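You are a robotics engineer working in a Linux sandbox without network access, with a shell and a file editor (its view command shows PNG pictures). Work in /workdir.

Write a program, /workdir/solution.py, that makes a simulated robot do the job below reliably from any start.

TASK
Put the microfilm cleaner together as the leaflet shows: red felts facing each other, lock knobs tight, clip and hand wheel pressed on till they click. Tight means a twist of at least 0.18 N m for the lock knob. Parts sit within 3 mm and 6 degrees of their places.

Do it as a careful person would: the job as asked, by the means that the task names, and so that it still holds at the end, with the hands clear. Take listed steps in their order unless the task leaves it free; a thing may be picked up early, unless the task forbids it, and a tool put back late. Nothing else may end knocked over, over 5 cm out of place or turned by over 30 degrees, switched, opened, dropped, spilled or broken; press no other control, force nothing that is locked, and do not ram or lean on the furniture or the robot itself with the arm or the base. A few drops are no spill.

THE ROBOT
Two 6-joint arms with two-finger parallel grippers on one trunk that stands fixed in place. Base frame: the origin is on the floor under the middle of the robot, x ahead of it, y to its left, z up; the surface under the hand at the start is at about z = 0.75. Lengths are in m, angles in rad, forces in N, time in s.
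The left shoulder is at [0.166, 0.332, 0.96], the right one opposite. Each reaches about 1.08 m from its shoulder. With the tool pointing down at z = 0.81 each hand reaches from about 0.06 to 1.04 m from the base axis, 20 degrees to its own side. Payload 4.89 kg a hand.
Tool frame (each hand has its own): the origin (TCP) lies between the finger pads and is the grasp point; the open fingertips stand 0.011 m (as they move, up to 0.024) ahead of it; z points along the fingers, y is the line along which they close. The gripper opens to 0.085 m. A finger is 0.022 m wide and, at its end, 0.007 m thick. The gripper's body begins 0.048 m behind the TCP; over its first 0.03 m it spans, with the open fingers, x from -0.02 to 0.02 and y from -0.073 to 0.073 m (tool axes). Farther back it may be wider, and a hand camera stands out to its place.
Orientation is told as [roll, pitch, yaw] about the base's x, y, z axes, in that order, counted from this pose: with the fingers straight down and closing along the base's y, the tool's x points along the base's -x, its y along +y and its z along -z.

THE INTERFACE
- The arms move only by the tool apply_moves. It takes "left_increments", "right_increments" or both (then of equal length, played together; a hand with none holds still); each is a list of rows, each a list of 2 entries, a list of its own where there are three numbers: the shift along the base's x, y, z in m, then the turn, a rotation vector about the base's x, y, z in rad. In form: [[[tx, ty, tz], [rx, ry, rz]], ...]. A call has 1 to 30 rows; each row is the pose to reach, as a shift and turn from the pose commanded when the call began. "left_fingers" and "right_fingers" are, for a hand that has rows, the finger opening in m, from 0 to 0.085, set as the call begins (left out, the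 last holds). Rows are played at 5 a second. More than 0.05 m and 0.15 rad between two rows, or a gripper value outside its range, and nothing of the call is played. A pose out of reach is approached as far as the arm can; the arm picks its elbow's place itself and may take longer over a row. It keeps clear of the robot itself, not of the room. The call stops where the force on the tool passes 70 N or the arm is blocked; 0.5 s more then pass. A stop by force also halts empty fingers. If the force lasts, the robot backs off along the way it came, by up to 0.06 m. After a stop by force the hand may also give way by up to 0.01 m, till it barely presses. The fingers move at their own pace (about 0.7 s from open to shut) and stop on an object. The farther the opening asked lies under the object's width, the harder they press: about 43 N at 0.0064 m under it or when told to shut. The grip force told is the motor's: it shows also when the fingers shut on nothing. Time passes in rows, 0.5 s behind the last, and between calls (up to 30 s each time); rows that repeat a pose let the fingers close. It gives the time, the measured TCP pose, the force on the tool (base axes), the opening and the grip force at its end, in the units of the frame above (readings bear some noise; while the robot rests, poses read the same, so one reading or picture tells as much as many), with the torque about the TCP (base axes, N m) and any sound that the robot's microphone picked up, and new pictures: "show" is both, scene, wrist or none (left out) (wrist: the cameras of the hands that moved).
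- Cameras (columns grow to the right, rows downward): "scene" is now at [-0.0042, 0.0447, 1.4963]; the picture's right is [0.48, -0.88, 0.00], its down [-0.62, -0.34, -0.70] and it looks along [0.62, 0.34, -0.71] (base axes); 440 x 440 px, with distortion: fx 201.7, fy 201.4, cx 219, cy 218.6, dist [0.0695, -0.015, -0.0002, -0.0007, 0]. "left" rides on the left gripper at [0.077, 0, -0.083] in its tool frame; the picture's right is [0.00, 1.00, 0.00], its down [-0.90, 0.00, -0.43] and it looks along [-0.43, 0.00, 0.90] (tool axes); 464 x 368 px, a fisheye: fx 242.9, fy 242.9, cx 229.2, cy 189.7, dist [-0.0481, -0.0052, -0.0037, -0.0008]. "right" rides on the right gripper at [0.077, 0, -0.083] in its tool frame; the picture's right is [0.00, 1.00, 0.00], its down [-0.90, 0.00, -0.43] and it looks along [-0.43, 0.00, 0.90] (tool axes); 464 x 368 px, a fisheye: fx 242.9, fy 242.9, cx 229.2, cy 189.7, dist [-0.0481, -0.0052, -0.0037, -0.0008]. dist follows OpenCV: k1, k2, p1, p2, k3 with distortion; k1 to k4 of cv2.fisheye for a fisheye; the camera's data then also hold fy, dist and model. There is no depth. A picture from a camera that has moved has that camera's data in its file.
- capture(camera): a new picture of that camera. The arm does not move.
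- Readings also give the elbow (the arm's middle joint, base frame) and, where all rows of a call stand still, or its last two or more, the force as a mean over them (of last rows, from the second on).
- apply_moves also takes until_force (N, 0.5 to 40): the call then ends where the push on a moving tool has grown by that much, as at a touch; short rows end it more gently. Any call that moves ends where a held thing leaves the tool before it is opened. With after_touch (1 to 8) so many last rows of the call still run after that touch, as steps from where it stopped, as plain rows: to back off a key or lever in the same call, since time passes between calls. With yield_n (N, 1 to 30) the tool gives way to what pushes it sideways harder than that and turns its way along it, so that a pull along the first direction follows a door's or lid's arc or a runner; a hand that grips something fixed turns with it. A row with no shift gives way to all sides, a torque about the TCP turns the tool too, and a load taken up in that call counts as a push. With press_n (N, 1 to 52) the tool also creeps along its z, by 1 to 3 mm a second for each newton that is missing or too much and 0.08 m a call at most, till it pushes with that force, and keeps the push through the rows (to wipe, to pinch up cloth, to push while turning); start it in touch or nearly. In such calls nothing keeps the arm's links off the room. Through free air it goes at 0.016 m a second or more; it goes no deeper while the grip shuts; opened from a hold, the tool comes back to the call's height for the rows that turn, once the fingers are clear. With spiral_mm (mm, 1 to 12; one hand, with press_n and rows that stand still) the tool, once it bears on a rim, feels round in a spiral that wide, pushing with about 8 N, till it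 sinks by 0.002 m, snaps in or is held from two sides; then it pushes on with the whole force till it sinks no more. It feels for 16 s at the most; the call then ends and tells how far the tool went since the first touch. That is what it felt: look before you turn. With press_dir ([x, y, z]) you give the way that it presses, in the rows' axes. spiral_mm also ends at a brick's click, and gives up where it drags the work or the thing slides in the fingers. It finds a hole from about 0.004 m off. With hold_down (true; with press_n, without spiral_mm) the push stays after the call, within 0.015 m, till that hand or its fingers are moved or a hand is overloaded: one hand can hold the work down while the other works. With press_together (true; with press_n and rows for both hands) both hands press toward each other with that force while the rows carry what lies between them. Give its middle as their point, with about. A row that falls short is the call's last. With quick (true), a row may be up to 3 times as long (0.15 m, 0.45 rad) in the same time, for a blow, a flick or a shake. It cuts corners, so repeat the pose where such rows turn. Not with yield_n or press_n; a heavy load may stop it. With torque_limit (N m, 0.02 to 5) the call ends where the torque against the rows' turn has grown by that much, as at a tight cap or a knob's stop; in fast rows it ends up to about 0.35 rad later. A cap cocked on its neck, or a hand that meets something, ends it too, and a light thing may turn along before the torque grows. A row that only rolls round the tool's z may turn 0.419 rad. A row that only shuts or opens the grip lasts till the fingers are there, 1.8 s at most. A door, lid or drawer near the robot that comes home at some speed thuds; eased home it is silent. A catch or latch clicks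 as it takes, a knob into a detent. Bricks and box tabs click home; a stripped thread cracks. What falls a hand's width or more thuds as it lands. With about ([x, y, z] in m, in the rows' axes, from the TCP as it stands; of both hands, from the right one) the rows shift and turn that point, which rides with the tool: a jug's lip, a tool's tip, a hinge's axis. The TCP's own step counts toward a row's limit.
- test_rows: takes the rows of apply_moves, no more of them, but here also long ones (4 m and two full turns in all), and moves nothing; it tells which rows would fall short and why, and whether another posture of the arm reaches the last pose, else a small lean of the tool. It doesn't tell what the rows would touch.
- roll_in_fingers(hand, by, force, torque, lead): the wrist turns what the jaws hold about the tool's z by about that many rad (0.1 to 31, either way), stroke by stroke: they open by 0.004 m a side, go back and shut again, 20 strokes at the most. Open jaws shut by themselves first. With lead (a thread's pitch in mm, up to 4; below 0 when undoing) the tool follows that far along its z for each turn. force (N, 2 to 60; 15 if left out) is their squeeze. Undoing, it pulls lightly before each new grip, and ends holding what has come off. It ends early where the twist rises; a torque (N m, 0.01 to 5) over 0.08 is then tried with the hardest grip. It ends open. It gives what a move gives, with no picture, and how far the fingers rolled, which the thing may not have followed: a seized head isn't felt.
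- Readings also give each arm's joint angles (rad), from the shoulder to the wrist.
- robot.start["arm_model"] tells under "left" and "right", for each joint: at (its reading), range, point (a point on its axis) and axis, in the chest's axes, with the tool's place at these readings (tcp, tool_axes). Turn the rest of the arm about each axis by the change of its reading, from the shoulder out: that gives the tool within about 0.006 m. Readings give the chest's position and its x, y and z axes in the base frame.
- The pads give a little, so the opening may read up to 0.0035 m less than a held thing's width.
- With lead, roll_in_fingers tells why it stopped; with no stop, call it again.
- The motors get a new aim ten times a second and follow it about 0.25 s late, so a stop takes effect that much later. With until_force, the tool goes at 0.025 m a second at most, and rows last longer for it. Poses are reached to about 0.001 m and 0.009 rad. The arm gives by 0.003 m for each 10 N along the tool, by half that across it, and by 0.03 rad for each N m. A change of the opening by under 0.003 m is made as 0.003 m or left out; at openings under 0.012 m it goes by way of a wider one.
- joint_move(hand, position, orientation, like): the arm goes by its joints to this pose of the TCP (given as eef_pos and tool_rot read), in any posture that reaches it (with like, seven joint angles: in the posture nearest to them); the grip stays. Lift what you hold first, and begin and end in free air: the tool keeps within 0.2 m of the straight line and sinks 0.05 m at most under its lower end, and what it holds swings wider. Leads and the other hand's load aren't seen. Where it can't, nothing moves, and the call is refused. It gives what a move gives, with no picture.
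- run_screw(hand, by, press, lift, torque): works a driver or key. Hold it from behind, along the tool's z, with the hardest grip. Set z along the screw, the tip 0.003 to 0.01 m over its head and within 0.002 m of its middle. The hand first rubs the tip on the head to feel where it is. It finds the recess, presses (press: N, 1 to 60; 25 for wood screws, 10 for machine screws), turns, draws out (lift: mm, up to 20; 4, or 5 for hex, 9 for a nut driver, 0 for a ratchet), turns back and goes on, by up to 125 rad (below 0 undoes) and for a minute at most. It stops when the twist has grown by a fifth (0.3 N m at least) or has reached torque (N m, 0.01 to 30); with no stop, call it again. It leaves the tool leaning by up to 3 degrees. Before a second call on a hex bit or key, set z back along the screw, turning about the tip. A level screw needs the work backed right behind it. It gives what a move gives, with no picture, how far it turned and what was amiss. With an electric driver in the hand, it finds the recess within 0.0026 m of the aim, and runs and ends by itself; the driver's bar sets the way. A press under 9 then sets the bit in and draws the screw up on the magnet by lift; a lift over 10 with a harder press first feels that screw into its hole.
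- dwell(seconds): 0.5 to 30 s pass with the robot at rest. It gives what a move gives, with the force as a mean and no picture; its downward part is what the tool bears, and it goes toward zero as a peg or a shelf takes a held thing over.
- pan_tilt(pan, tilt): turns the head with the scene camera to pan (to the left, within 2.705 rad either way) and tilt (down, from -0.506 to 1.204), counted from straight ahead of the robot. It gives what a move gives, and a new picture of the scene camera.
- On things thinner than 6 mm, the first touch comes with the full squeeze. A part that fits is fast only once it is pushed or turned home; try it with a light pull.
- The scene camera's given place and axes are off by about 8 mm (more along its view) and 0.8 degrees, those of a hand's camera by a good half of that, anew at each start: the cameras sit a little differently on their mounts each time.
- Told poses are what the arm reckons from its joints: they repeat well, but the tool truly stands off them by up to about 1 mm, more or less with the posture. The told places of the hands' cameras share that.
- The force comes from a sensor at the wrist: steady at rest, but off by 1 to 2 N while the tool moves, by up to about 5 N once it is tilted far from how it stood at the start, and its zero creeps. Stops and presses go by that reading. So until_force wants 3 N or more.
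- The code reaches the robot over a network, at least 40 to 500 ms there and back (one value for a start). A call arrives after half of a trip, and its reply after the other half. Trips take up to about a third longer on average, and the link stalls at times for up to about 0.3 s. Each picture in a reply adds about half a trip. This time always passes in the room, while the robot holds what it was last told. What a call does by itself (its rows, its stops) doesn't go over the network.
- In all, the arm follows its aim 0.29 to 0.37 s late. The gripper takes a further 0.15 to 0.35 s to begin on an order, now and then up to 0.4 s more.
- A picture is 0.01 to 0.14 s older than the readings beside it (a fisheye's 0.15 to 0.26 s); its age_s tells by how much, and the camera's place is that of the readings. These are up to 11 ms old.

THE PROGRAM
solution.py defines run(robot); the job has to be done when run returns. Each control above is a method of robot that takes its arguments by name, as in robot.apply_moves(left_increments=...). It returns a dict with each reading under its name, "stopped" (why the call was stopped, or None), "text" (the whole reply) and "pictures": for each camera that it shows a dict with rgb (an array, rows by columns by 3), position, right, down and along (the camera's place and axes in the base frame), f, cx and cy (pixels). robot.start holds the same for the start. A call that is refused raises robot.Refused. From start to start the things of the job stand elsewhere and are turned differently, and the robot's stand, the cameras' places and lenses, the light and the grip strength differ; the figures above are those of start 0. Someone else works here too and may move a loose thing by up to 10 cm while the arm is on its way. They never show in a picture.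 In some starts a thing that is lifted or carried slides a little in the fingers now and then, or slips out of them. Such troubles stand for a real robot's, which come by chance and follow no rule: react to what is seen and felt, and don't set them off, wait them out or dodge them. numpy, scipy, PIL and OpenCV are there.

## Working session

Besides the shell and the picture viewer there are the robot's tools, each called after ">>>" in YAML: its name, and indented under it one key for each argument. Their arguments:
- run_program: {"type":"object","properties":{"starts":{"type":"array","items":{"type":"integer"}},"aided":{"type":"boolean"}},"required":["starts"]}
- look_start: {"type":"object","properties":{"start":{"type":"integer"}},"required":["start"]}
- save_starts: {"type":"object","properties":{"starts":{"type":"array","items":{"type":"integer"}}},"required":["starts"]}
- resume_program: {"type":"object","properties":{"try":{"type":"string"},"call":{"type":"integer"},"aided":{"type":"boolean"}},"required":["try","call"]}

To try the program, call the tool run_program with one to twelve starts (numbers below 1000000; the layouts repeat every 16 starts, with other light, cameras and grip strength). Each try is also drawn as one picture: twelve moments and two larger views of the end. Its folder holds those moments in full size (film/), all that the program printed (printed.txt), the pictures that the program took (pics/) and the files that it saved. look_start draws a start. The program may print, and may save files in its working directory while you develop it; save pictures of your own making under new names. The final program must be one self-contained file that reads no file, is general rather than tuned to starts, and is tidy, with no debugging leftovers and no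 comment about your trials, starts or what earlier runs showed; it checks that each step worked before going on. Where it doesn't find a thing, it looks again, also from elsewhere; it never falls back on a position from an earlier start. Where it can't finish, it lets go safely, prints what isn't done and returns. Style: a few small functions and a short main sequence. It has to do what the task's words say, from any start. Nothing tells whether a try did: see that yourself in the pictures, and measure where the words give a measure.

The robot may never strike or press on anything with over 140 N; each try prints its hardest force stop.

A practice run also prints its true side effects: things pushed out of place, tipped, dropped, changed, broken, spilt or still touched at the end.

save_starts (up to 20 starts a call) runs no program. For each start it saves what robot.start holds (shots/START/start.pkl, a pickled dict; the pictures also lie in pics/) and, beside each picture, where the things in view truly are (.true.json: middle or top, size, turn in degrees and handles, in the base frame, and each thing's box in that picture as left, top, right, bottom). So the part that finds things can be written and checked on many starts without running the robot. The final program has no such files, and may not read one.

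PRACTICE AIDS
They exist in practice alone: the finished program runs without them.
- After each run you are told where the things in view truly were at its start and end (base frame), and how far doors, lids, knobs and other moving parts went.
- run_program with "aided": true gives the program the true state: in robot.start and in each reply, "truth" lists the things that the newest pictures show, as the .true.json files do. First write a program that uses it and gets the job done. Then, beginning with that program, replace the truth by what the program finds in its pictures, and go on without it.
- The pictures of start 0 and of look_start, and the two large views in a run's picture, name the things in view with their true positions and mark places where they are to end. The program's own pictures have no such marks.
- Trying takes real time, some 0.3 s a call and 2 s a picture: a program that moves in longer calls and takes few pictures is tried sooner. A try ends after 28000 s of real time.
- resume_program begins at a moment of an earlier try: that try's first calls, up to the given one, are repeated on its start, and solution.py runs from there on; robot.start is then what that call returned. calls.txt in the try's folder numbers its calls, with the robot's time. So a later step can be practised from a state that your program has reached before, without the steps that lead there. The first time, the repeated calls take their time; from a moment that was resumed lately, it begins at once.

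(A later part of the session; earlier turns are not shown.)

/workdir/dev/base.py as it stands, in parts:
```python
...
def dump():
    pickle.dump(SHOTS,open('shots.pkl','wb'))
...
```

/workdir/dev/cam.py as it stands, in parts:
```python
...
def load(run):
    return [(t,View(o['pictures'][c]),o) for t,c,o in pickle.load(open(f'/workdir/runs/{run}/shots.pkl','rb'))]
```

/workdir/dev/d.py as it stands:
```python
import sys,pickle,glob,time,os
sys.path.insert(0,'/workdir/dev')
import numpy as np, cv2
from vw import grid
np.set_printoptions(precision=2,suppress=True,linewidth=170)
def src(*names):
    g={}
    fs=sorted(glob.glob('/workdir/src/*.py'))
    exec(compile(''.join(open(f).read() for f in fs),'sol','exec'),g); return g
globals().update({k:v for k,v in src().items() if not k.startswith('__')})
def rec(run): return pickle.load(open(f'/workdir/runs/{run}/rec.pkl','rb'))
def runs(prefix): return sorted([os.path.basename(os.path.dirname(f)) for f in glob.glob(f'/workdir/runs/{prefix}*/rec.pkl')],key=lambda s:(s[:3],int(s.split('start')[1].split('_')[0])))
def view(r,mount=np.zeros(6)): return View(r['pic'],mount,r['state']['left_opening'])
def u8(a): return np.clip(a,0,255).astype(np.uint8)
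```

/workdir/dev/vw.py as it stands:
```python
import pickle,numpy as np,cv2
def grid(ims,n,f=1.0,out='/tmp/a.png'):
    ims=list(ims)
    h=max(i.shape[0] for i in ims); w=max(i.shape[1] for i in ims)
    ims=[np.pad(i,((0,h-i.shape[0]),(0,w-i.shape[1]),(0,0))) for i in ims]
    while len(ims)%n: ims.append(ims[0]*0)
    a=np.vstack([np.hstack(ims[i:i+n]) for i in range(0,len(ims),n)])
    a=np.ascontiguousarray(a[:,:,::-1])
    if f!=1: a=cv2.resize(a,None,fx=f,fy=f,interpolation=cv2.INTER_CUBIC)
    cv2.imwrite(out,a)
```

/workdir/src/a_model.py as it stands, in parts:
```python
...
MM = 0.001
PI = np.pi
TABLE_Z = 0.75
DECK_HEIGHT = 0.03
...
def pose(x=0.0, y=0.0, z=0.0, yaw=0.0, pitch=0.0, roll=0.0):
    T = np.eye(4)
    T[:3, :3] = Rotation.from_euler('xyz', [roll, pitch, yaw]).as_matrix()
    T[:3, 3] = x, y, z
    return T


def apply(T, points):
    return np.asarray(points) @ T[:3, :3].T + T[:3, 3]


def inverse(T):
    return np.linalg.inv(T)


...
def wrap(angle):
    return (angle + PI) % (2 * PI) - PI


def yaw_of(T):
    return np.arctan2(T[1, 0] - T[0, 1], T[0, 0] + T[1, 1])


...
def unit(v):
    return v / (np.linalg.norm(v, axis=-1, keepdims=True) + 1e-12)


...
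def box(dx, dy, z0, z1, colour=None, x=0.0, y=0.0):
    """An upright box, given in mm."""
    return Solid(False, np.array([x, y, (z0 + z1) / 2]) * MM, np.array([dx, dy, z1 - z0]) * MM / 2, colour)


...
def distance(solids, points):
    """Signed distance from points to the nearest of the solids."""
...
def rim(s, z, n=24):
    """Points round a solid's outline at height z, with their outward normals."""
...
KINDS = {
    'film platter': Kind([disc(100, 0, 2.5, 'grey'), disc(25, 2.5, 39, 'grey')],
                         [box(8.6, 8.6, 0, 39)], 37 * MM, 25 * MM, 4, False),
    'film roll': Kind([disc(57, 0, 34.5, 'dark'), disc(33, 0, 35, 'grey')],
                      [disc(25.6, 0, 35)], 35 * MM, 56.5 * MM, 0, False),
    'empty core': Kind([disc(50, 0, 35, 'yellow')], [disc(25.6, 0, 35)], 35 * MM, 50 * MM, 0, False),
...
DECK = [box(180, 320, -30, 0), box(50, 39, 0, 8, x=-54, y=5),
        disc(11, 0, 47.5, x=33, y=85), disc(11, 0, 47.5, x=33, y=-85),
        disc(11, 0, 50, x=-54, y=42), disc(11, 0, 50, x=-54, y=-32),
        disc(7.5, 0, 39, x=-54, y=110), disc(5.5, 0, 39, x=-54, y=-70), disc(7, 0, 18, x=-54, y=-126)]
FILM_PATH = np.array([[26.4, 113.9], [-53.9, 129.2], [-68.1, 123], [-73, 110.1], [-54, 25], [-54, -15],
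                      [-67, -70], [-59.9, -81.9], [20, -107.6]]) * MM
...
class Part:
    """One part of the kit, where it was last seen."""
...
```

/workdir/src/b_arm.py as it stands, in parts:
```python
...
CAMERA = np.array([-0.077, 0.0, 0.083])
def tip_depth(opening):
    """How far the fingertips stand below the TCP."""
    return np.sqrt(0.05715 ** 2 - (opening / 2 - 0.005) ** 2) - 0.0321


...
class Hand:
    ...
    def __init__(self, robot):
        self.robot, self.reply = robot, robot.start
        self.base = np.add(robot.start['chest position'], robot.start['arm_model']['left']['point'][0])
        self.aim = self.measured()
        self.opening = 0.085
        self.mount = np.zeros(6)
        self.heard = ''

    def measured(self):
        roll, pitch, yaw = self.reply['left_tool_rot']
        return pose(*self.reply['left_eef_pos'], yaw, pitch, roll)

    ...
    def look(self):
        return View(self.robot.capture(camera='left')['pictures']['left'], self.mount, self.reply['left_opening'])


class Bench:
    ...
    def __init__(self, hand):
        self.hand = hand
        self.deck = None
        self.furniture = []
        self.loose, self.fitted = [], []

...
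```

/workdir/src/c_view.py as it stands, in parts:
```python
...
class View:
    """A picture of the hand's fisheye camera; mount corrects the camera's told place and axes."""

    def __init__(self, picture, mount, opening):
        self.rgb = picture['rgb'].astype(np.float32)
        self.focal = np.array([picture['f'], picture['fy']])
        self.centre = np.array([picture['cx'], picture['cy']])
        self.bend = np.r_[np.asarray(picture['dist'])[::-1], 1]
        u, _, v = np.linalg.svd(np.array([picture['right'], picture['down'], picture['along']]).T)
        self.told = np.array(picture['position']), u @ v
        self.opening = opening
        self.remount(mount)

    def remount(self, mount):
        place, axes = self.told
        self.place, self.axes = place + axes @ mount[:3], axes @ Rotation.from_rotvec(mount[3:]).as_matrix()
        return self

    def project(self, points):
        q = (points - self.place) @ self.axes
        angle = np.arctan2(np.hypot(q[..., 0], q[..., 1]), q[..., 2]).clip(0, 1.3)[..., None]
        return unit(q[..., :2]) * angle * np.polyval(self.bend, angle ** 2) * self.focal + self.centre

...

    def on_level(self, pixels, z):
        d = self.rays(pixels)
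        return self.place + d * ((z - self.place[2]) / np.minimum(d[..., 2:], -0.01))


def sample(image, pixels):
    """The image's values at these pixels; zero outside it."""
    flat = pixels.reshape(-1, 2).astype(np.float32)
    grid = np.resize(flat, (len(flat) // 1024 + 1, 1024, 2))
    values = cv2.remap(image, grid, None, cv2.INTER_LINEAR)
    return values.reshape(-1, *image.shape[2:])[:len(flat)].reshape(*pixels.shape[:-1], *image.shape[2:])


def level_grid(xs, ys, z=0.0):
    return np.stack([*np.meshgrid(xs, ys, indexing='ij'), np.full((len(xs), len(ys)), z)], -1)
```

View /tmp/a.png

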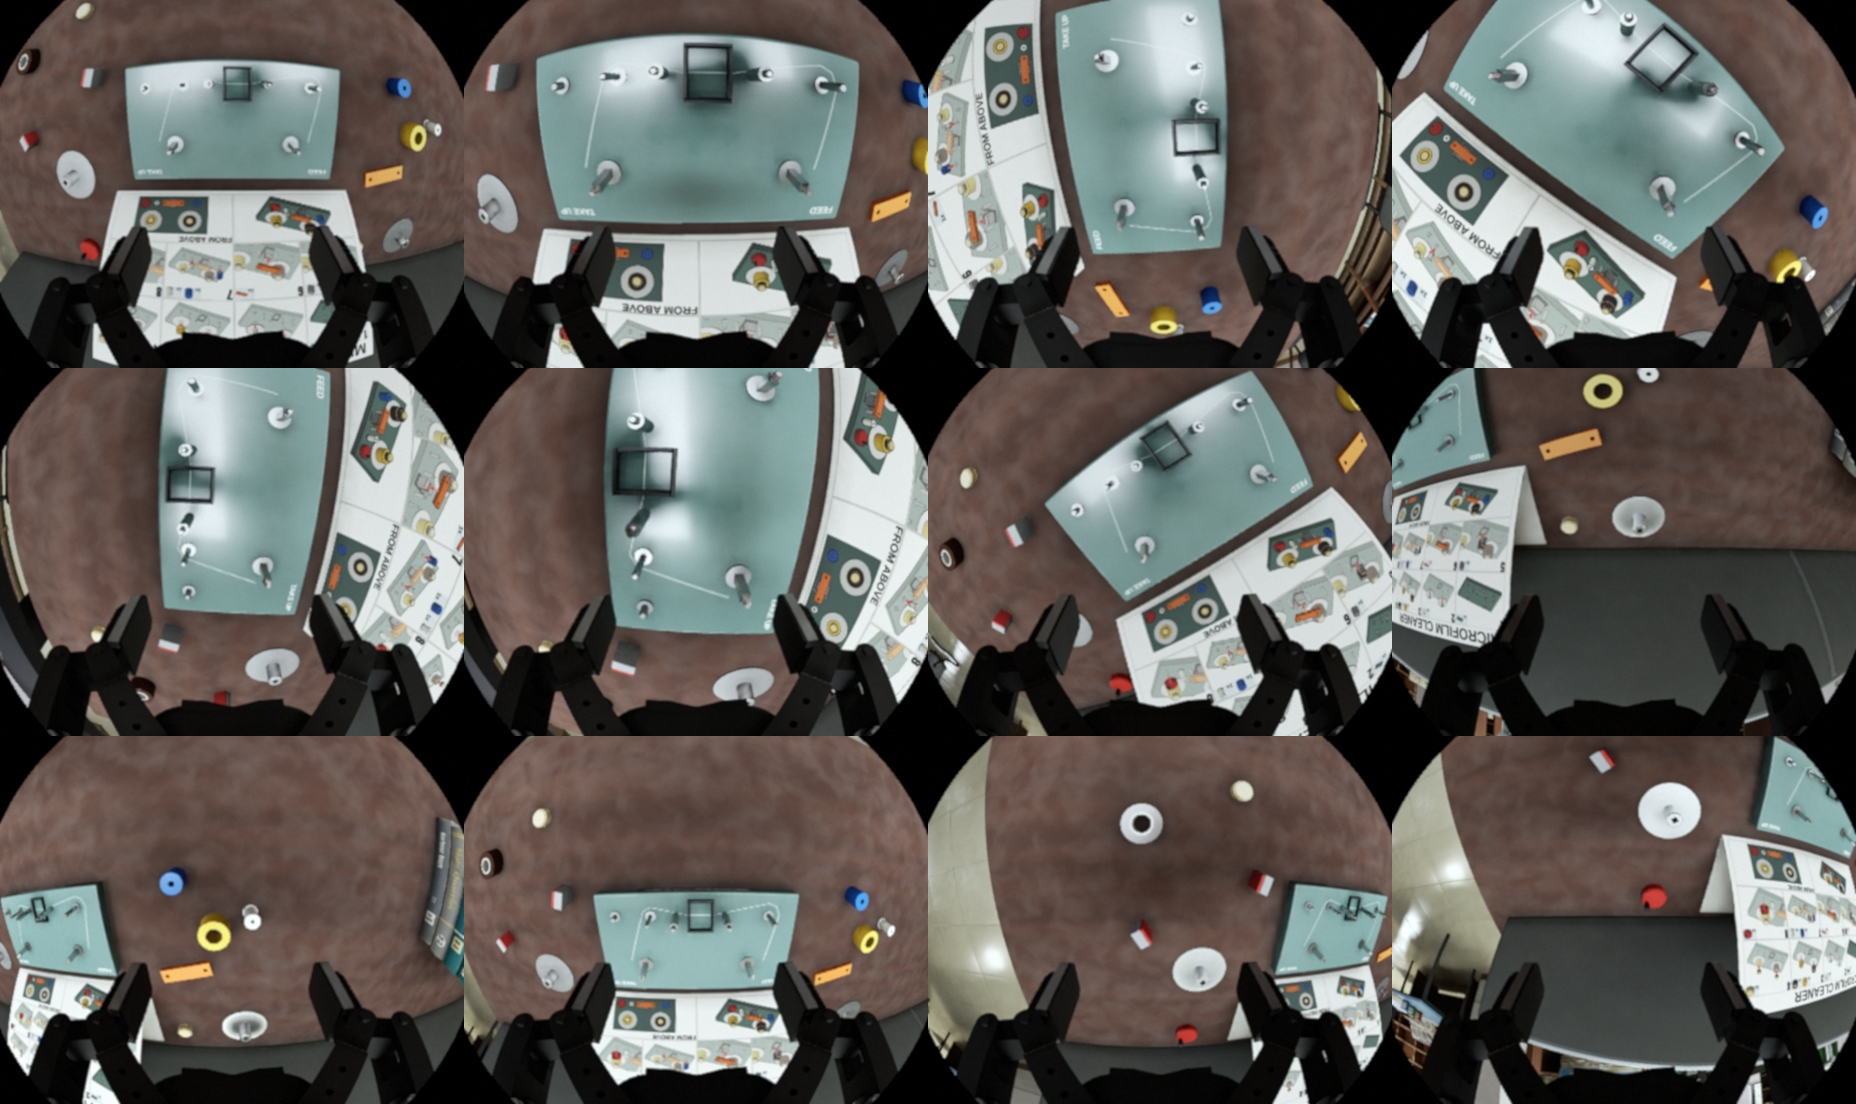

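```bash
cd /workdir; cat > src/d_deck.py <<'E'


# ---------------------------------------------------------------- finding the deck

def spot_deck(view):
    """The deck's rough pose (up to a half turn) from its teal top, and how well it shows."""
    cell = 0.005
    grid = level_grid(np.arange(0.1, 1.2, cell), np.arange(-0.6, 1.2, cell), TABLE_Z + DECK_HEIGHT)
    r, g, b = np.moveaxis(sample(cv2.GaussianBlur(view.rgb, (0, 0), 1), view.project(grid)), -1, 0)
    tint = (g + b - 2 * r) / (r + g + b + 30)
    vote = (np.clip(tint / 0.08, -1, 1) * (r + g + b > 90)).astype(np.float32)
    offsets = level_grid(*[np.arange(-44, 45) * cell] * 2)
    best = (0, None)
    for yaw in np.radians(np.arange(-90, 90, 3)):
        edge = distance(DECK[:1], apply(pose(z=-0.015, yaw=-yaw), offsets))
        kernel = ((edge < 0) - 1.0 * ((edge >= 0) & (edge < 0.025))) / (edge < 0).sum()
        score = cv2.filter2D(vote, -1, kernel.astype(np.float32), borderType=cv2.BORDER_CONSTANT)
        if score.max() > best[0]:
            best = score.max(), pose(*grid.reshape(-1, 3)[score.argmax()], yaw)
    return best


def path_points():
    """Points along the film path that is printed on the deck, with its direction there."""
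    points, along = [], []
    for a, b in zip(FILM_PATH, FILM_PATH[1:]):
        length = np.linalg.norm(b - a)
        for s in np.arange(3 * MM, length - 2 * MM, 3 * MM):
            points.append([*a + (b - a) * s / length, 0])
            along.append([*(b - a) / length, 0])
    return np.array(points), np.array(along)


def path_match(view, deck, turns):
    """The deck pose near this one at which the printed path lies on thin bright lines, and its score."""
    red = view.rgb[..., 0]
    lines = np.clip(cv2.morphologyEx(cv2.GaussianBlur(red, (0, 0), 0.7), cv2.MORPH_TOPHAT, np.ones((5, 5))), 0, 25)
    shifts = level_grid(*[np.arange(-20, 20.1) * MM] * 2).reshape(-1, 1, 3)
    best = (-1, deck)
    for turn in turns:
        score = sample(lines, view.project(apply(deck @ pose(yaw=turn), path_points()[0][::2]) + shifts)).mean(1)
        if score.max() > best[0]:
            best = score.max(), pose(*shifts[score.argmax(), 0]) @ deck @ pose(yaw=turn)
    return best


def profiles(view, image, points, along, reach):
    """Picture values across a line at its points: pixels, normals, offsets and the values."""
    pixels = view.project(points)
    tangent = unit(view.project(points + 0.1 * MM * along) - pixels)
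    normal = tangent[:, ::-1] * [1, -1]
    offsets = np.arange(-reach, reach + 0.1, 0.25)
    spots = (pixels[:, None, None] + normal[:, None, None] * offsets[:, None, None]
             + tangent[:, None, None] * np.array([[-1], [0], [1]]))
    return pixels, normal, offsets, sample(image, spots).mean(2)


def peaks(response, offsets):
    """Place and height of each row's highest peak; the height is zero if it lies at an end."""
    at = response.argmax(1)
    i = at.clip(1, len(offsets) - 2)
    a, b, c = (response[np.arange(len(i)), i + k] for k in (-1, 0, 1))
    return offsets[i] + 0.125 * ((c - a) / (2 * b - a - c + 1e-9)).clip(-1, 1), b * (at == i)


def path_marks(view, deck, reach):
    """Where the printed path shows in the picture: points of the deck, their pixels and normals."""
    points, along = path_points()
    pixels, normal, offsets, values = profiles(view, view.rgb[..., 0], apply(deck, points),
                                               along @ deck[:3, :3].T, reach + 2.5)
    values = gaussian_filter1d(values, 2.5, axis=1)
    left, middle, right = values[:, :-20], values[:, 10:-10], values[:, 20:]
    shift, height = peaks(middle - (left + right) / 2, offsets[10:-10])
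    good = (height > 6) & ((middle - np.maximum(left, right)).max(1) > 0.7 * height)
    return points[good], (pixels + normal * shift[:, None])[good], normal[good]


def calibrate(views, deck):
    """Fits the camera's mount and the deck's pose to the printed path in all views."""
    guesses = [path_match(view, deck, [0])[1] for view in views]
    x = np.zeros(10)

    def misses(x):
        T = deck @ pose(*x[6:])
        return np.concatenate([((view.remount(x[:6]).project(apply(T, points)) - pixels) * normal).sum(1)
                               for view, (points, pixels, normal) in zip(views, marks)] + [x[:6] * 20])

    for reach in (4, 3, 2, 1.5):
        marks = [path_marks(view, T, reach) for view, T in zip(views, guesses)]
        x = least_squares(misses, x, loss='soft_l1', f_scale=0.15, x_scale=MM).x
        left = np.abs(misses(x))
        guesses = [deck @ pose(*x[6:])] * len(views)
    return x[:6], guesses[0], (left < 0.4).sum() / (len(views) * len(path_points()[0]))
E
cat > dev/t1.py <<'E'
from d import *
for s in range(16):
    st=pickle.load(open(f'shots/{s}/start.pkl','rb'))
    t=time.time(); sc,D=spot_deck(View(st['pictures']['left'],np.zeros(6),0.085))
    print(s,round(sc,2),D[:2,3],round(np.degrees(yaw_of(D))),round(time.time()-t,2),end=' | ')
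print()
CAL={}
for run in runs('010'):
    R=rec(run); V=[view(r) for r in R['rec']]
    c=[t for t in R['rec'][0]['truth'] if t['name']=='cleaner deck'][0]['centre']
    t=time.time()
    s0,D0=spot_deck(View(R['start']['pictures']['left'],np.zeros(6),0.085))
    sc,D=spot_deck(V[0])
    m=[path_match(V[0],D@pose(yaw=f),np.radians(np.arange(-4,4.1))) for f in (0,PI)]
    D1=max(m,key=lambda a:a[0])[1]
    mount,D2,q=calibrate(V[:7],D1)
    CAL[run]=(mount,D2)
    print(run,round(s0,2),(D0[:2,3]-c[:2])*1e3,round(sc,2),(D[:2,3]-c[:2])*1e3,np.array([a[0] for a in m]),'mount',mount*1e3,'deck',(D2[:3,3]-[c[0],c[1],0.78])*1e3,round(yaw_of(D2)*1e3,1),round(q,2),round(time.time()-t,1))
pickle.dump(CAL,open('dev/cal010.pkl','wb'))
E
python3 dev/t1.py
```

```text
0 0.93 [0.65 0.46] 0 0.27 | 1 1.26 [0.61 0.31] 0 0.24 | 2 0.92 [0.61 0.4 ] 0 0.24 | 3 1.26 [0.6 0.4] 0 0.24 | 4 0.93 [0.64 0.35] 0 0.24 | 5 0.97 [0.65 0.41] 0 0.25 | 6 1.28 [0.62 0.3 ] 0 0.25 | 7 1.21 [0.61 0.3 ] 0 0.25 | 8 0.91 [0.65 0.35] -3 0.24 | 9 0.96 [0.6 0.4] 0 0.25 | 10 1.06 [0.61 0.41] 0 0.25 | 11 1.29 [0.61 0.4 ] 0 0.23 | 12 1.1 [0.6  0.41] 0 0.23 | 13 0.89 [0.65 0.35] 0 0.23 | 14 0.95 [0.65 0.36] 0 0.24 | 15 0.93 [0.6 0.4] 0 0.26 | 
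010_start16 1.02 [-15.   0.] 1.31 [-5.  0.] [8.36 4.83] mount [ -2.3   25.64 -51.17  -2.    10.43  -5.29] deck [-0.23 -0.31 52.96] 8.3 0.51 1.0
010_start17 1.06 [-10.   5.] 1.15 [5. 0.] [13.81  6.37] mount [ 0.98 -3.36  5.42 -1.49 -0.96 -4.67] deck [-0.06  0.42 -5.27] 7.0 0.58 0.9
010_start18 1.18 [-5.  0.] 1.26 [0. 0.] [13.87  5.99] mount [-1.86 -8.47 15.14 -0.09  5.87 -7.93] deck [ -0.17  -0.71 -14.98] 6.1 0.6 1.0
010_start19 0.96 [-15.   0.] 1.12 [0. 0.] [13.71  7.9 ] mount [-1.98 -5.52  5.2  -8.44  7.99  6.26] deck [ -0.38  -0.02 -13.81] -2.6 0.66 0.9
010_start20 1.03 [-5.  0.] 1.22 [0. 0.] [14.38  6.46] mount [-0.95 -3.43  0.07  2.14  0.2   0.38] deck [-0.84 -0.08  0.43] 2.0 0.64 0.9
010_start21 1.22 [-10.   0.] 1.3 [-5.  0.] [14.33  6.47] mount [  1.09  -3.42  12.58  -0.25   4.48 -11.46] deck [ -0.46  -0.1  -12.61] 4.9 0.59 1.0
010_start22 1.31 [-10.   5.] 1.33 [-10.   5.] [9.16 4.69] mount [ -2.84   7.18 -15.48 -13.49   0.04   3.28] deck [-0.57  0.46 15.36] 3.8 0.53 1.0
010_start23 1.23 [-5. 10.] 1.17 [0. 5.] [14.92  6.56] mount [ -5.9   36.92 -76.2   -5.25   2.19  -3.31] deck [-0.02 -0.14 87.04] 2.4 0.63 0.9
010_start24 1.03 [-10.   0.] 1.23 [ 0. -5.] [14.61  5.52] mount [ 2.34 -4.39  5.9  -0.52  0.6  -8.44] deck [ 0.37 -0.98 -8.9 ] 4.1 0.6 0.9
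010_start25 1.11 [-10.   0.] 1.04 [-5.  0.] [15.06  6.35] mount [-2.78  8.67 -5.71 -5.33  6.99  6.36] deck [-0.39 -0.22 13.23] 1.2 0.66 0.9
010_start26 0.94 [-15.   5.] 1.16 [0. 5.] [11.92  6.93] mount [ -1.26   8.09  -9.26  -3.7    1.71 -10.3 ] deck [-0.54  0.29 21.45] -0.5 0.66 1.0
010_start27 1.14 [-5.  5.] 1.26 [0. 5.] [9.83 4.36] mount [-5.14 -7.21 16.27  9.66  1.44 -0.75] deck [ -0.11   0.19 -19.04] 3.4 0.56 1.0
```

```bash
cd /workdir; python3 - <<'E'
s=open('src/d_deck.py').read()
s=s.replace("""zip(views, marks)] + [x[:6] * 20])""","""zip(views, marks)] + [x[:6] * 20, x[8:9] * 2000])""")
open('src/d_deck.py','w').write(s)
E
python3 dev/t1.py | cut -d']' -f4- ; python3 - <<'E'
import sys; sys.path.insert(0,'dev')
from d import *
CAL=pickle.load(open('dev/cal010.pkl','rb'))
rows=[]
for run in runs('010'):
    R=rec(run); m,D=CAL[run]; row=[]
    for name in KINDS:
        c=[]
        for r in R['rec'][7:]:
            v=view(r,m)
            for t in r['truth']:
                if t['name']==name:
                    uv=v.project(np.array(t['centre']))
                    if 45<uv[1]<215 and 60<uv[0]<400: c.append((np.linalg.norm(v.place-t['centre']),v,uv))
        c.sort(key=lambda a:a[0])
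        for k in ([0,-1] if c else []):
            _,v,uv=c[k]; row.append(cv2.getRectSubPix(u8(v.rgb),(64,64),tuple(map(float,uv))))
        if not c: row+=[np.zeros((64,64,3),np.uint8)]*2
    rows+=row
    print(run,[np.median(view(r).rgb[:200,100:360].reshape(-1,3),0) for r in R['rec'][7:]])
grid(rows,18,1.6)
E
```

```text
 0 0.24 | 3 1.26 [0.6 0.4] 0 0.24 | 4 0.93 [0.64 0.35] 0 0.24 | 5 0.97 [0.65 0.41] 0 0.25 | 6 1.28 [0.62 0.3 ] 0 0.24 | 7 1.21 [0.61 0.3 ] 0 0.24 | 8 0.91 [0.65 0.35] -3 0.24 | 9 0.96 [0.6 0.4] 0 0.25 | 10 1.06 [0.61 0.41] 0 0.24 | 11 1.29 [0.61 0.4 ] 0 0.23 | 12 1.1 [0.6  0.41] 0 0.23 | 13 0.89 [0.65 0.35] 0 0.23 | 14 0.95 [0.65 0.36] 0 0.24 | 15 0.93 [0.6 0.4] 0 0.23 | 
 mount [-2.11  2.67 -3.44 -2.85 10.32 -6.66] deck [-0.14 -0.35  0.  ] 9.6 0.51 1.0
 mount [ 0.98 -1.1   0.66 -1.53 -1.07 -4.4 ] deck [-0.06  0.42 -0.  ] 6.8 0.58 0.9
 mount [-1.77 -2.14  1.58 -0.66  5.43 -7.71] deck [-0.2  -0.72 -0.  ] 5.6 0.59 1.0
 mount [-1.9   0.38 -7.28 -8.58  7.99  5.67] deck [-0.39  0.   -0.  ] -2.2 0.66 1.0
 mount [-0.95 -3.61  0.46  2.14  0.2   0.33] deck [-0.84 -0.08  0.  ] 2.0 0.64 0.9
 mount [  1.05   2.     1.21  -0.26   4.53 -11.35] deck [-0.47 -0.09 -0.  ] 4.8 0.59 0.9
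 mount [ -2.9    0.64  -1.58 -13.27   0.32   3.1 ] deck [-0.58  0.48  0.  ] 4.2 0.53 0.9
 mount [-5.83 -0.75  2.23 -6.3   1.31 -4.22] deck [ 0.16 -0.53  0.01] 2.2 0.61 0.9
 mount [ 2.31 -0.55 -2.12 -0.5   0.74 -8.46] deck [ 0.36 -0.97 -0.  ] 4.3 0.61 0.9
 mount [-2.75  3.02  6.24 -5.26  7.08  5.95] deck [-0.35 -0.24  0.  ] 1.6 0.65 0.9
 mount [ -1.22  -0.99  10.14  -3.17   1.69 -10.69] deck [-0.48  0.28  0.  ] -0.1 0.67 1.0
 mount [-5.13  0.91 -0.95  9.48  1.2  -0.3 ] deck [-0.18  0.16 -0.  ] 2.9 0.56 0.9
010_start16 [array([77., 61., 55.], dtype=float32), array([99., 78., 71.], dtype=float32), array([100.,  80.,  73.], dtype=float32), array([91., 71., 65.], dtype=float32), array([88., 70., 63.], dtype=float32)]
010_start17 [array([80., 64., 55.], dtype=float32), array([93., 75., 64.], dtype=float32), array([100.,  79.,  68.], dtype=float32), array([101.,  80.,  68.], dtype=float32), array([85., 68., 57.], dtype=float32)]
010_start18 [array([79., 65., 59.], dtype=float32), array([80., 65., 58.], dtype=float32), array([83., 68., 62.], dtype=float32), array([89., 72., 65.], dtype=float32), array([71., 57., 52.], dtype=float32)]
010_start19 [array([73., 53., 42.], dtype=float32), array([71., 50., 40.], dtype=float32), array([88., 64., 51.], dtype=float32), array([96., 68., 55.], dtype=float32), array([85., 60., 48.], dtype=float32)]
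010_start20 [array([74., 55., 45.], dtype=float32), array([85., 62., 50.], dtype=float32), array([85., 64., 53.], dtype=float32), array([81., 60., 49.], dtype=float32), array([79., 57., 47.], dtype=float32)]
010_start21 [array([68., 50., 44.], dtype=float32), array([79., 60., 52.], dtype=float32), array([85., 65., 56.], dtype=float32), array([79., 59., 51.], dtype=float32), array([73., 54., 47.], dtype=float32)]
010_start22 [array([69., 55., 51.], dtype=float32), array([68., 54., 51.], dtype=float32), array([73., 59., 55.], dtype=float32), array([72., 57., 53.], dtype=float32), array([61., 49., 46.], dtype=float32)]
010_start23 [array([78., 59., 50.], dtype=float32), array([84., 63., 54.], dtype=float32), array([101.,  77.,  66.], dtype=float32), array([94., 70., 60.], dtype=float32), array([82., 60., 52.], dtype=float32)]
010_start24 [array([87., 66., 55.], dtype=float32), array([92., 69., 58.], dtype=float32), array([96., 73., 61.], dtype=float32), array([87., 65., 53.], dtype=float32), array([88., 66., 54.], dtype=float32)]
010_start25 [array([66., 50., 38.], dtype=float32), array([80., 59., 44.], dtype=float32), array([93., 71., 54.], dtype=float32), array([85., 63., 48.], dtype=float32), array([69., 50., 38.], dtype=float32)]
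010_start26 [array([76., 57., 47.], dtype=float32), array([82., 60., 50.], dtype=float32), array([88., 65., 55.], dtype=float32), array([95., 69., 58.], dtype=float32), array([84., 61., 52.], dtype=float32)]
010_start27 [array([60., 48., 41.], dtype=float32), array([73., 58., 51.], dtype=float32), array([68., 55., 48.], dtype=float32), array([71., 56., 49.], dtype=float32), array([65., 52., 45.], dtype=float32)]
```

View /tmp/a.png

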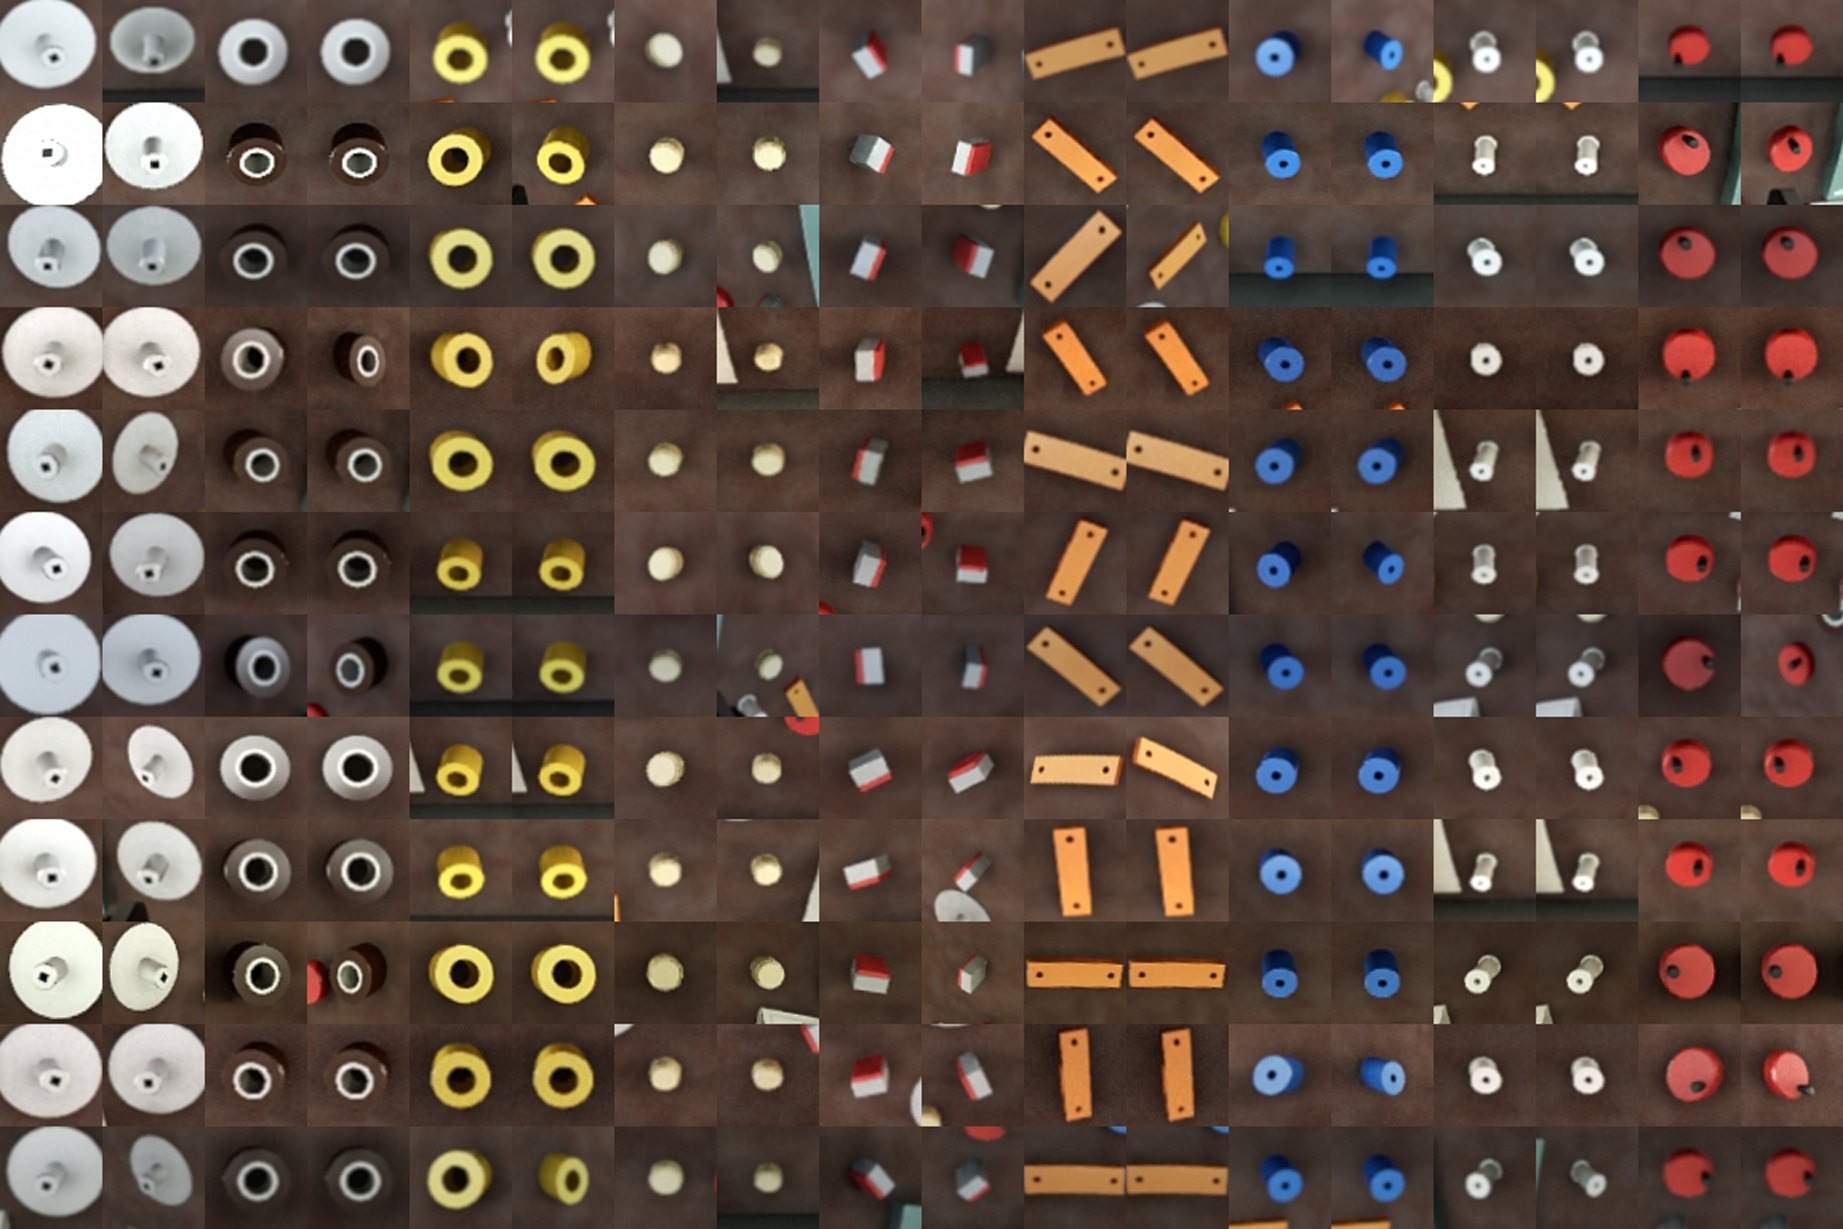

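```bash
cd /workdir; python3 - <<'E'
s=open('src/c_view.py').read()
s=s.replace("def __init__(self, picture, mount, opening):","def __init__(self, picture, mount, hand, opening):").replace("        self.opening = opening\n","        self.hand, self.opening = hand, opening\n")
s=s.replace('''    def on_level(''','''    def blocked(self, points):
        """Whether the hand itself hides these points, or they lie outside the picture."""
        w, tip = self.opening / 2 / MM, -tip_depth(self.opening) / MM
        fingers = [box(80, 150, 46, 70, x=5)]
        for side in (-1, 1):
            fingers += [box(23, 14, tip - 1, tip + 40, y=side * (w + 6.5)),
                        box(38, 85 - w, tip + 33, 70, y=side * (w + 79) / 2)]
        eye, ends = apply(inverse(self.hand), self.place), apply(inverse(self.hand), points)
        steps = np.minimum(np.arange(0.05, 0.16, 0.003)[:, None], np.linalg.norm(ends - eye, axis=-1))
        hidden = distance(fingers, eye + steps[..., None] * unit(ends - eye)).min(0) < 0
        pixels = self.project(points)
        outside = np.any((pixels < 4) | (pixels > np.array(self.rgb.shape[1::-1]) - 5), -1)
        return hidden | outside | (np.linalg.norm((pixels - self.centre) / self.focal, axis=-1) > 0.92)

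    def on_level(''')
open('src/c_view.py','w').write(s)
s=open('src/b_arm.py').read()
s=s.replace("return View(self.robot.capture(camera='left')['pictures']['left'], self.mount, self.reply['left_opening'])","picture = self.robot.capture(camera='left')['pictures']['left']\n        return View(picture, self.mount, self.measured(), self.reply['left_opening'])")
open('src/b_arm.py','w').write(s)
s=open('dev/d.py').read()
s=s.replace("def view(r,mount=np.zeros(6)): return View(r['pic'],mount,r['state']['left_opening'])","""def hand_of(pic):
    A=np.array([pic['right'],pic['down'],pic['along']]).T; u,_,v=np.linalg.svd(A); A=u@v
    a=np.radians(25.3); L=np.array([[0,1,0],[np.cos(a),0,np.sin(a)],[np.sin(a),0,-np.cos(a)]]).T
    T=np.eye(4); T[:3,:3]=A@L.T; T[:3,3]=pic['position']-T[:3,:3]@CAMERA; return T
def state_pose(st):
    r,p,y=st['left_tool_rot']; return pose(*st['left_eef_pos'],y,p,r)
def view(r,mount=np.zeros(6)): return View(r['pic'],mount,state_pose(r['state']),r['state']['left_opening'])
def tpart(t):
    k=KINDS[t['name']]; p=Part(t['name'],np.eye(4)); c=t['centre']
    p.T=pose(c[0],c[1],c[2]-p.height/2 if t['foot_top_z'][0]>0.7505 else 0.75,np.radians(t['yaw']+(90 if t['name'].startswith('felt') else 0))); return p
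def overlay(v,part,f=3,half=60,marks=None):
    c=v.project(part.middle()); M=np.array([[f,0,f*(half-c[0])],[0,f,f*(half-c[1])]])
    im=cv2.warpAffine(u8(v.rgb),M,(2*half*f,2*half*f),flags=cv2.INTER_CUBIC)
    P,_=edge_points(v,part.kind,part.T)
    for q in v.project(apply(part.T,P)): cv2.circle(im,tuple(np.round((M@[*q,1])*16).astype(int)),14,(0,255,0),-1,cv2.LINE_AA,4)
    return im""")
open('dev/d.py','w').write(s)
E
cat > src/e_fit.py <<'E'


# ---------------------------------------------------------------- measuring a part

def edge_points(view, kind, T):
    """Points on the edges that a part at T shows the camera, and their directions, in its own frame."""
    eye, up = apply(inverse(T), view.place), np.array([0, 0, 1.0])
    points, along = [], []
    for s, end in product(kind.solids + kind.holes, (-1, 1)):
        p, normal = rim(s, s.centre[2] + end * s.half[2], 48 if s.half[0] > 0.01 else 20)
        side, cap = ((eye - p) * normal).sum(1) > 0, end * (eye[2] - p[:, 2]) > 0
        shown = cap if s.colour is None else (side != cap) | (cap & (s.half[2] > 4 * MM))
        points.append(p[shown])
        along.append(np.cross(up, normal[shown]))
    for s in kind.solids:
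        x, y = (eye - s.centre)[:2]
        if s.round:
            a = np.arctan2(y, x) + np.array([-1, 1]) * np.arccos(min(1, s.half[0] / np.hypot(x, y)))
            corners = np.c_[np.cos(a), np.sin(a)][:2 * (np.hypot(x, y) > 2 * s.half[0])]
        else:
            corners = [c for c in product((-1, 1), repeat=2) if np.any(np.multiply(c, (x, y)) > s.half[:2])]
        for corner, z in product(corners, np.linspace(-0.7, 0.7, int(s.half[2] / (3 * MM)))):
            points.append([s.centre + s.half * [*corner, z]])
            along.append([up])
    points, along = np.vstack(points), np.vstack(along)
    sight = points + np.arange(1, 60, 2)[:, None, None] * MM * unit(eye - points)
    seen = (distance(kind.solids, sight).min(0) > -0.3 * MM) & ~view.blocked(apply(T, points))
    return points[seen], along[seen]


def edge_marks(view, kind, T, reach):
    """The picture's edges next to the part's: points of the part, their pixels, normals and weights."""
    points, along = edge_points(view, kind, T)
    pixels, normal, offsets, values = profiles(view, np.sqrt(view.rgb + 10), apply(T, points),
                                               along @ T[:3, :3].T, reach + 2)
    slope = np.linalg.norm(gaussian_filter1d(values, 2.5, axis=1, order=1), axis=2)[:, 4:-4] * 4
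    shift, height = peaks(slope / (1 + (offsets[4:-4] / (2 * reach + 2)) ** 2), offsets[4:-4])
    return points, pixels + normal * shift[:, None], normal, np.clip(height / 0.6 - 0.4, 0, 1)


def fit(part, views, spread, axes=np.eye(4), reaches=(4, 2.5, 1.5, 1.5)):
    """The part's pose that best lays its edges on the pictures', and the share of them that match.

    spread says how far it may be off in x, y, z, yaw, pitch and roll, counted in the given axes.
    """
    pivot = axes.copy()
    pivot[:3, 3] = part.middle()
    local, x = inverse(pivot) @ part.T, np.zeros(6)

    def placed(x):
        return pivot @ pose(*x * spread) @ local

    def misses(x):
        T = placed(x)
        return np.concatenate([((view.project(apply(T, points)) - pixels) * normal).sum(1)
                               for view, (points, pixels, normal, _) in zip(views, marks)])

    for reach in reaches:
        marks = [edge_marks(view, part.kind, placed(x), reach) for view in views]
        weight = np.concatenate([m[3] for m in marks])
        if len(weight) < 10:
            return part.T, 0.0
        for _ in range(4):
            miss = misses(x)
            slopes = np.stack([misses(x + d) - miss for d in np.eye(6) * 0.01], 1) / 0.01
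            w = weight / (1 + (miss / (0.35 * reach)) ** 2)
            x = x - np.linalg.solve(slopes.T * w @ slopes + np.eye(6), slopes.T @ (w * miss) + x)
    return placed(x), float(np.mean((np.abs(misses(x)) < 1) & (weight > 0.2)))


ON_TABLE = np.array([0.01, 0.01, 0.001, 0.3, 0, 0])
IN_HAND = np.array([0.005, 0.0005, 0.005, 0.02, 0.1, 0.005])
E
cat > dev/t2.py <<'E'
from d import *
cal=np.load('dev/cal3.npy')[:6]
names=dict(roll='film roll',core='empty core',guide='guide roller',platter='film platter',dust='dust roller',clip='pad clip',wheel='hand wheel',felt='felt pad block',knob='lock knob')
S=pickle.load(open('runs/004_start3/shots.pkl','rb'))
ims=[]
for key,name in names.items():
    V=[(View(o['pictures']['left'],cal,hand_of(o['pictures']['left']),0.085),o) for t,c,o in S if t==key]
    v,o=V[0]; t=min([t for t in o['truth'] if t['name']==name],key=lambda t:np.linalg.norm(v.place[:2]-t['centre'][:2]))
    p=tpart(t); T0=p.T
    for vs in [[v] for v,o in V]+[[v for v,o in V]]:
        p.T=pose(0.002,-0.0015)@T0@pose(yaw=0.05); t0=time.time()
        T,q=fit(p,vs,ON_TABLE*[1,1,1e-3 if len(vs)==1 else 5,1,1,1]); p.T=T
        print(key,len(vs),(T-T0)[:3,3]*1e3,round(np.degrees(wrap(yaw_of(T)-yaw_of(T0))),1),round(q,2),round(time.time()-t0,2))
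    ims+=[overlay(v,p,2,75) for v,o in V]
grid(ims,6)
E
python3 dev/t2.py
```

```text
roll 1 [0.67 0.26 0.  ] 5.5 0.94 0.03
roll 1 [ 0.64  0.1  -0.  ] 5.0 0.89 0.04
roll 1 [ 0.29  0.17 -0.  ] 4.2 0.92 0.04
roll 3 [ 0.76  0.18 -0.3 ] 6.0 0.91 0.1
core 1 [ 0.51  0.56 -0.  ] 1.9 1.0 0.02
core 1 [ 0.59  0.55 -0.  ] 0.9 0.95 0.03
core 1 [ 0.06  0.59 -0.  ] 3.1 0.94 0.03
core 3 [ 0.61  0.57 -0.32] -18.7 0.97 0.07
guide 1 [0.73 0.95 0.  ] 22.1 0.64 0.03
guide 1 [ 0.93  0.92 -0.  ] 2.0 0.71 0.03
guide 1 [ 0.9   0.84 -0.  ] 5.0 0.64 0.03
guide 3 [0.82 0.9  0.06] 14.5 0.69 0.09
platter 1 [0.05 0.19 0.  ] 6.2 0.87 0.03
platter 1 [ 0.54 -0.16  0.  ] 4.2 0.71 0.03
platter 1 [1.2  0.07 0.  ] 3.9 0.63 0.03
platter 3 [0.05 0.09 1.01] 0.9 0.74 0.08
dust 1 [ 0.33  0.09 -0.  ] 5.0 1.0 0.02
dust 1 [ 0.2   0.22 -0.  ] 4.7 0.99 0.02
dust 1 [-0.17  0.23 -0.  ] 6.7 0.89 0.02
dust 3 [ 0.45  0.14 -0.53] 5.6 0.96 0.05
clip 1 [0.09 0.16 0.  ] -0.3 1.0 0.02
clip 1 [-0.06  0.17  0.  ] -0.2 0.97 0.02
clip 1 [ 0.16  0.28 -0.  ] -0.3 1.0 0.02
clip 3 [ 0.11  0.22 -0.06] -0.3 0.99 0.06
wheel 1 [-0.14 -0.72 -0.  ] 1.2 0.48 0.02
wheel 1 [-0.33 -0.58 -0.  ] 1.6 0.75 0.02
wheel 1 [ 0.5  -0.39 -0.  ] 0.5 0.49 0.02
wheel 3 [ 0.21 -0.56 -1.27] 1.1 0.56 0.06
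felt 1 [ 0.72 -0.11 -0.  ] 0.2 0.86 0.02
felt 1 [-0.16 -0.41  0.  ] -1.8 0.8 0.02
felt 1 [ 0.18 -0.51  0.  ] -1.5 0.68 0.02
felt 3 [ 0.6  -0.34 -0.31] -1.1 0.75 0.05
knob 1 [-0.55 -0.04 -0.  ] 5.8 0.75 0.02
knob 1 [-2.35 -0.07 -0.  ] 2.6 0.56 0.02
knob 2 [ 1.14  0.16 -3.24] 9.7 0.68 0.03
```

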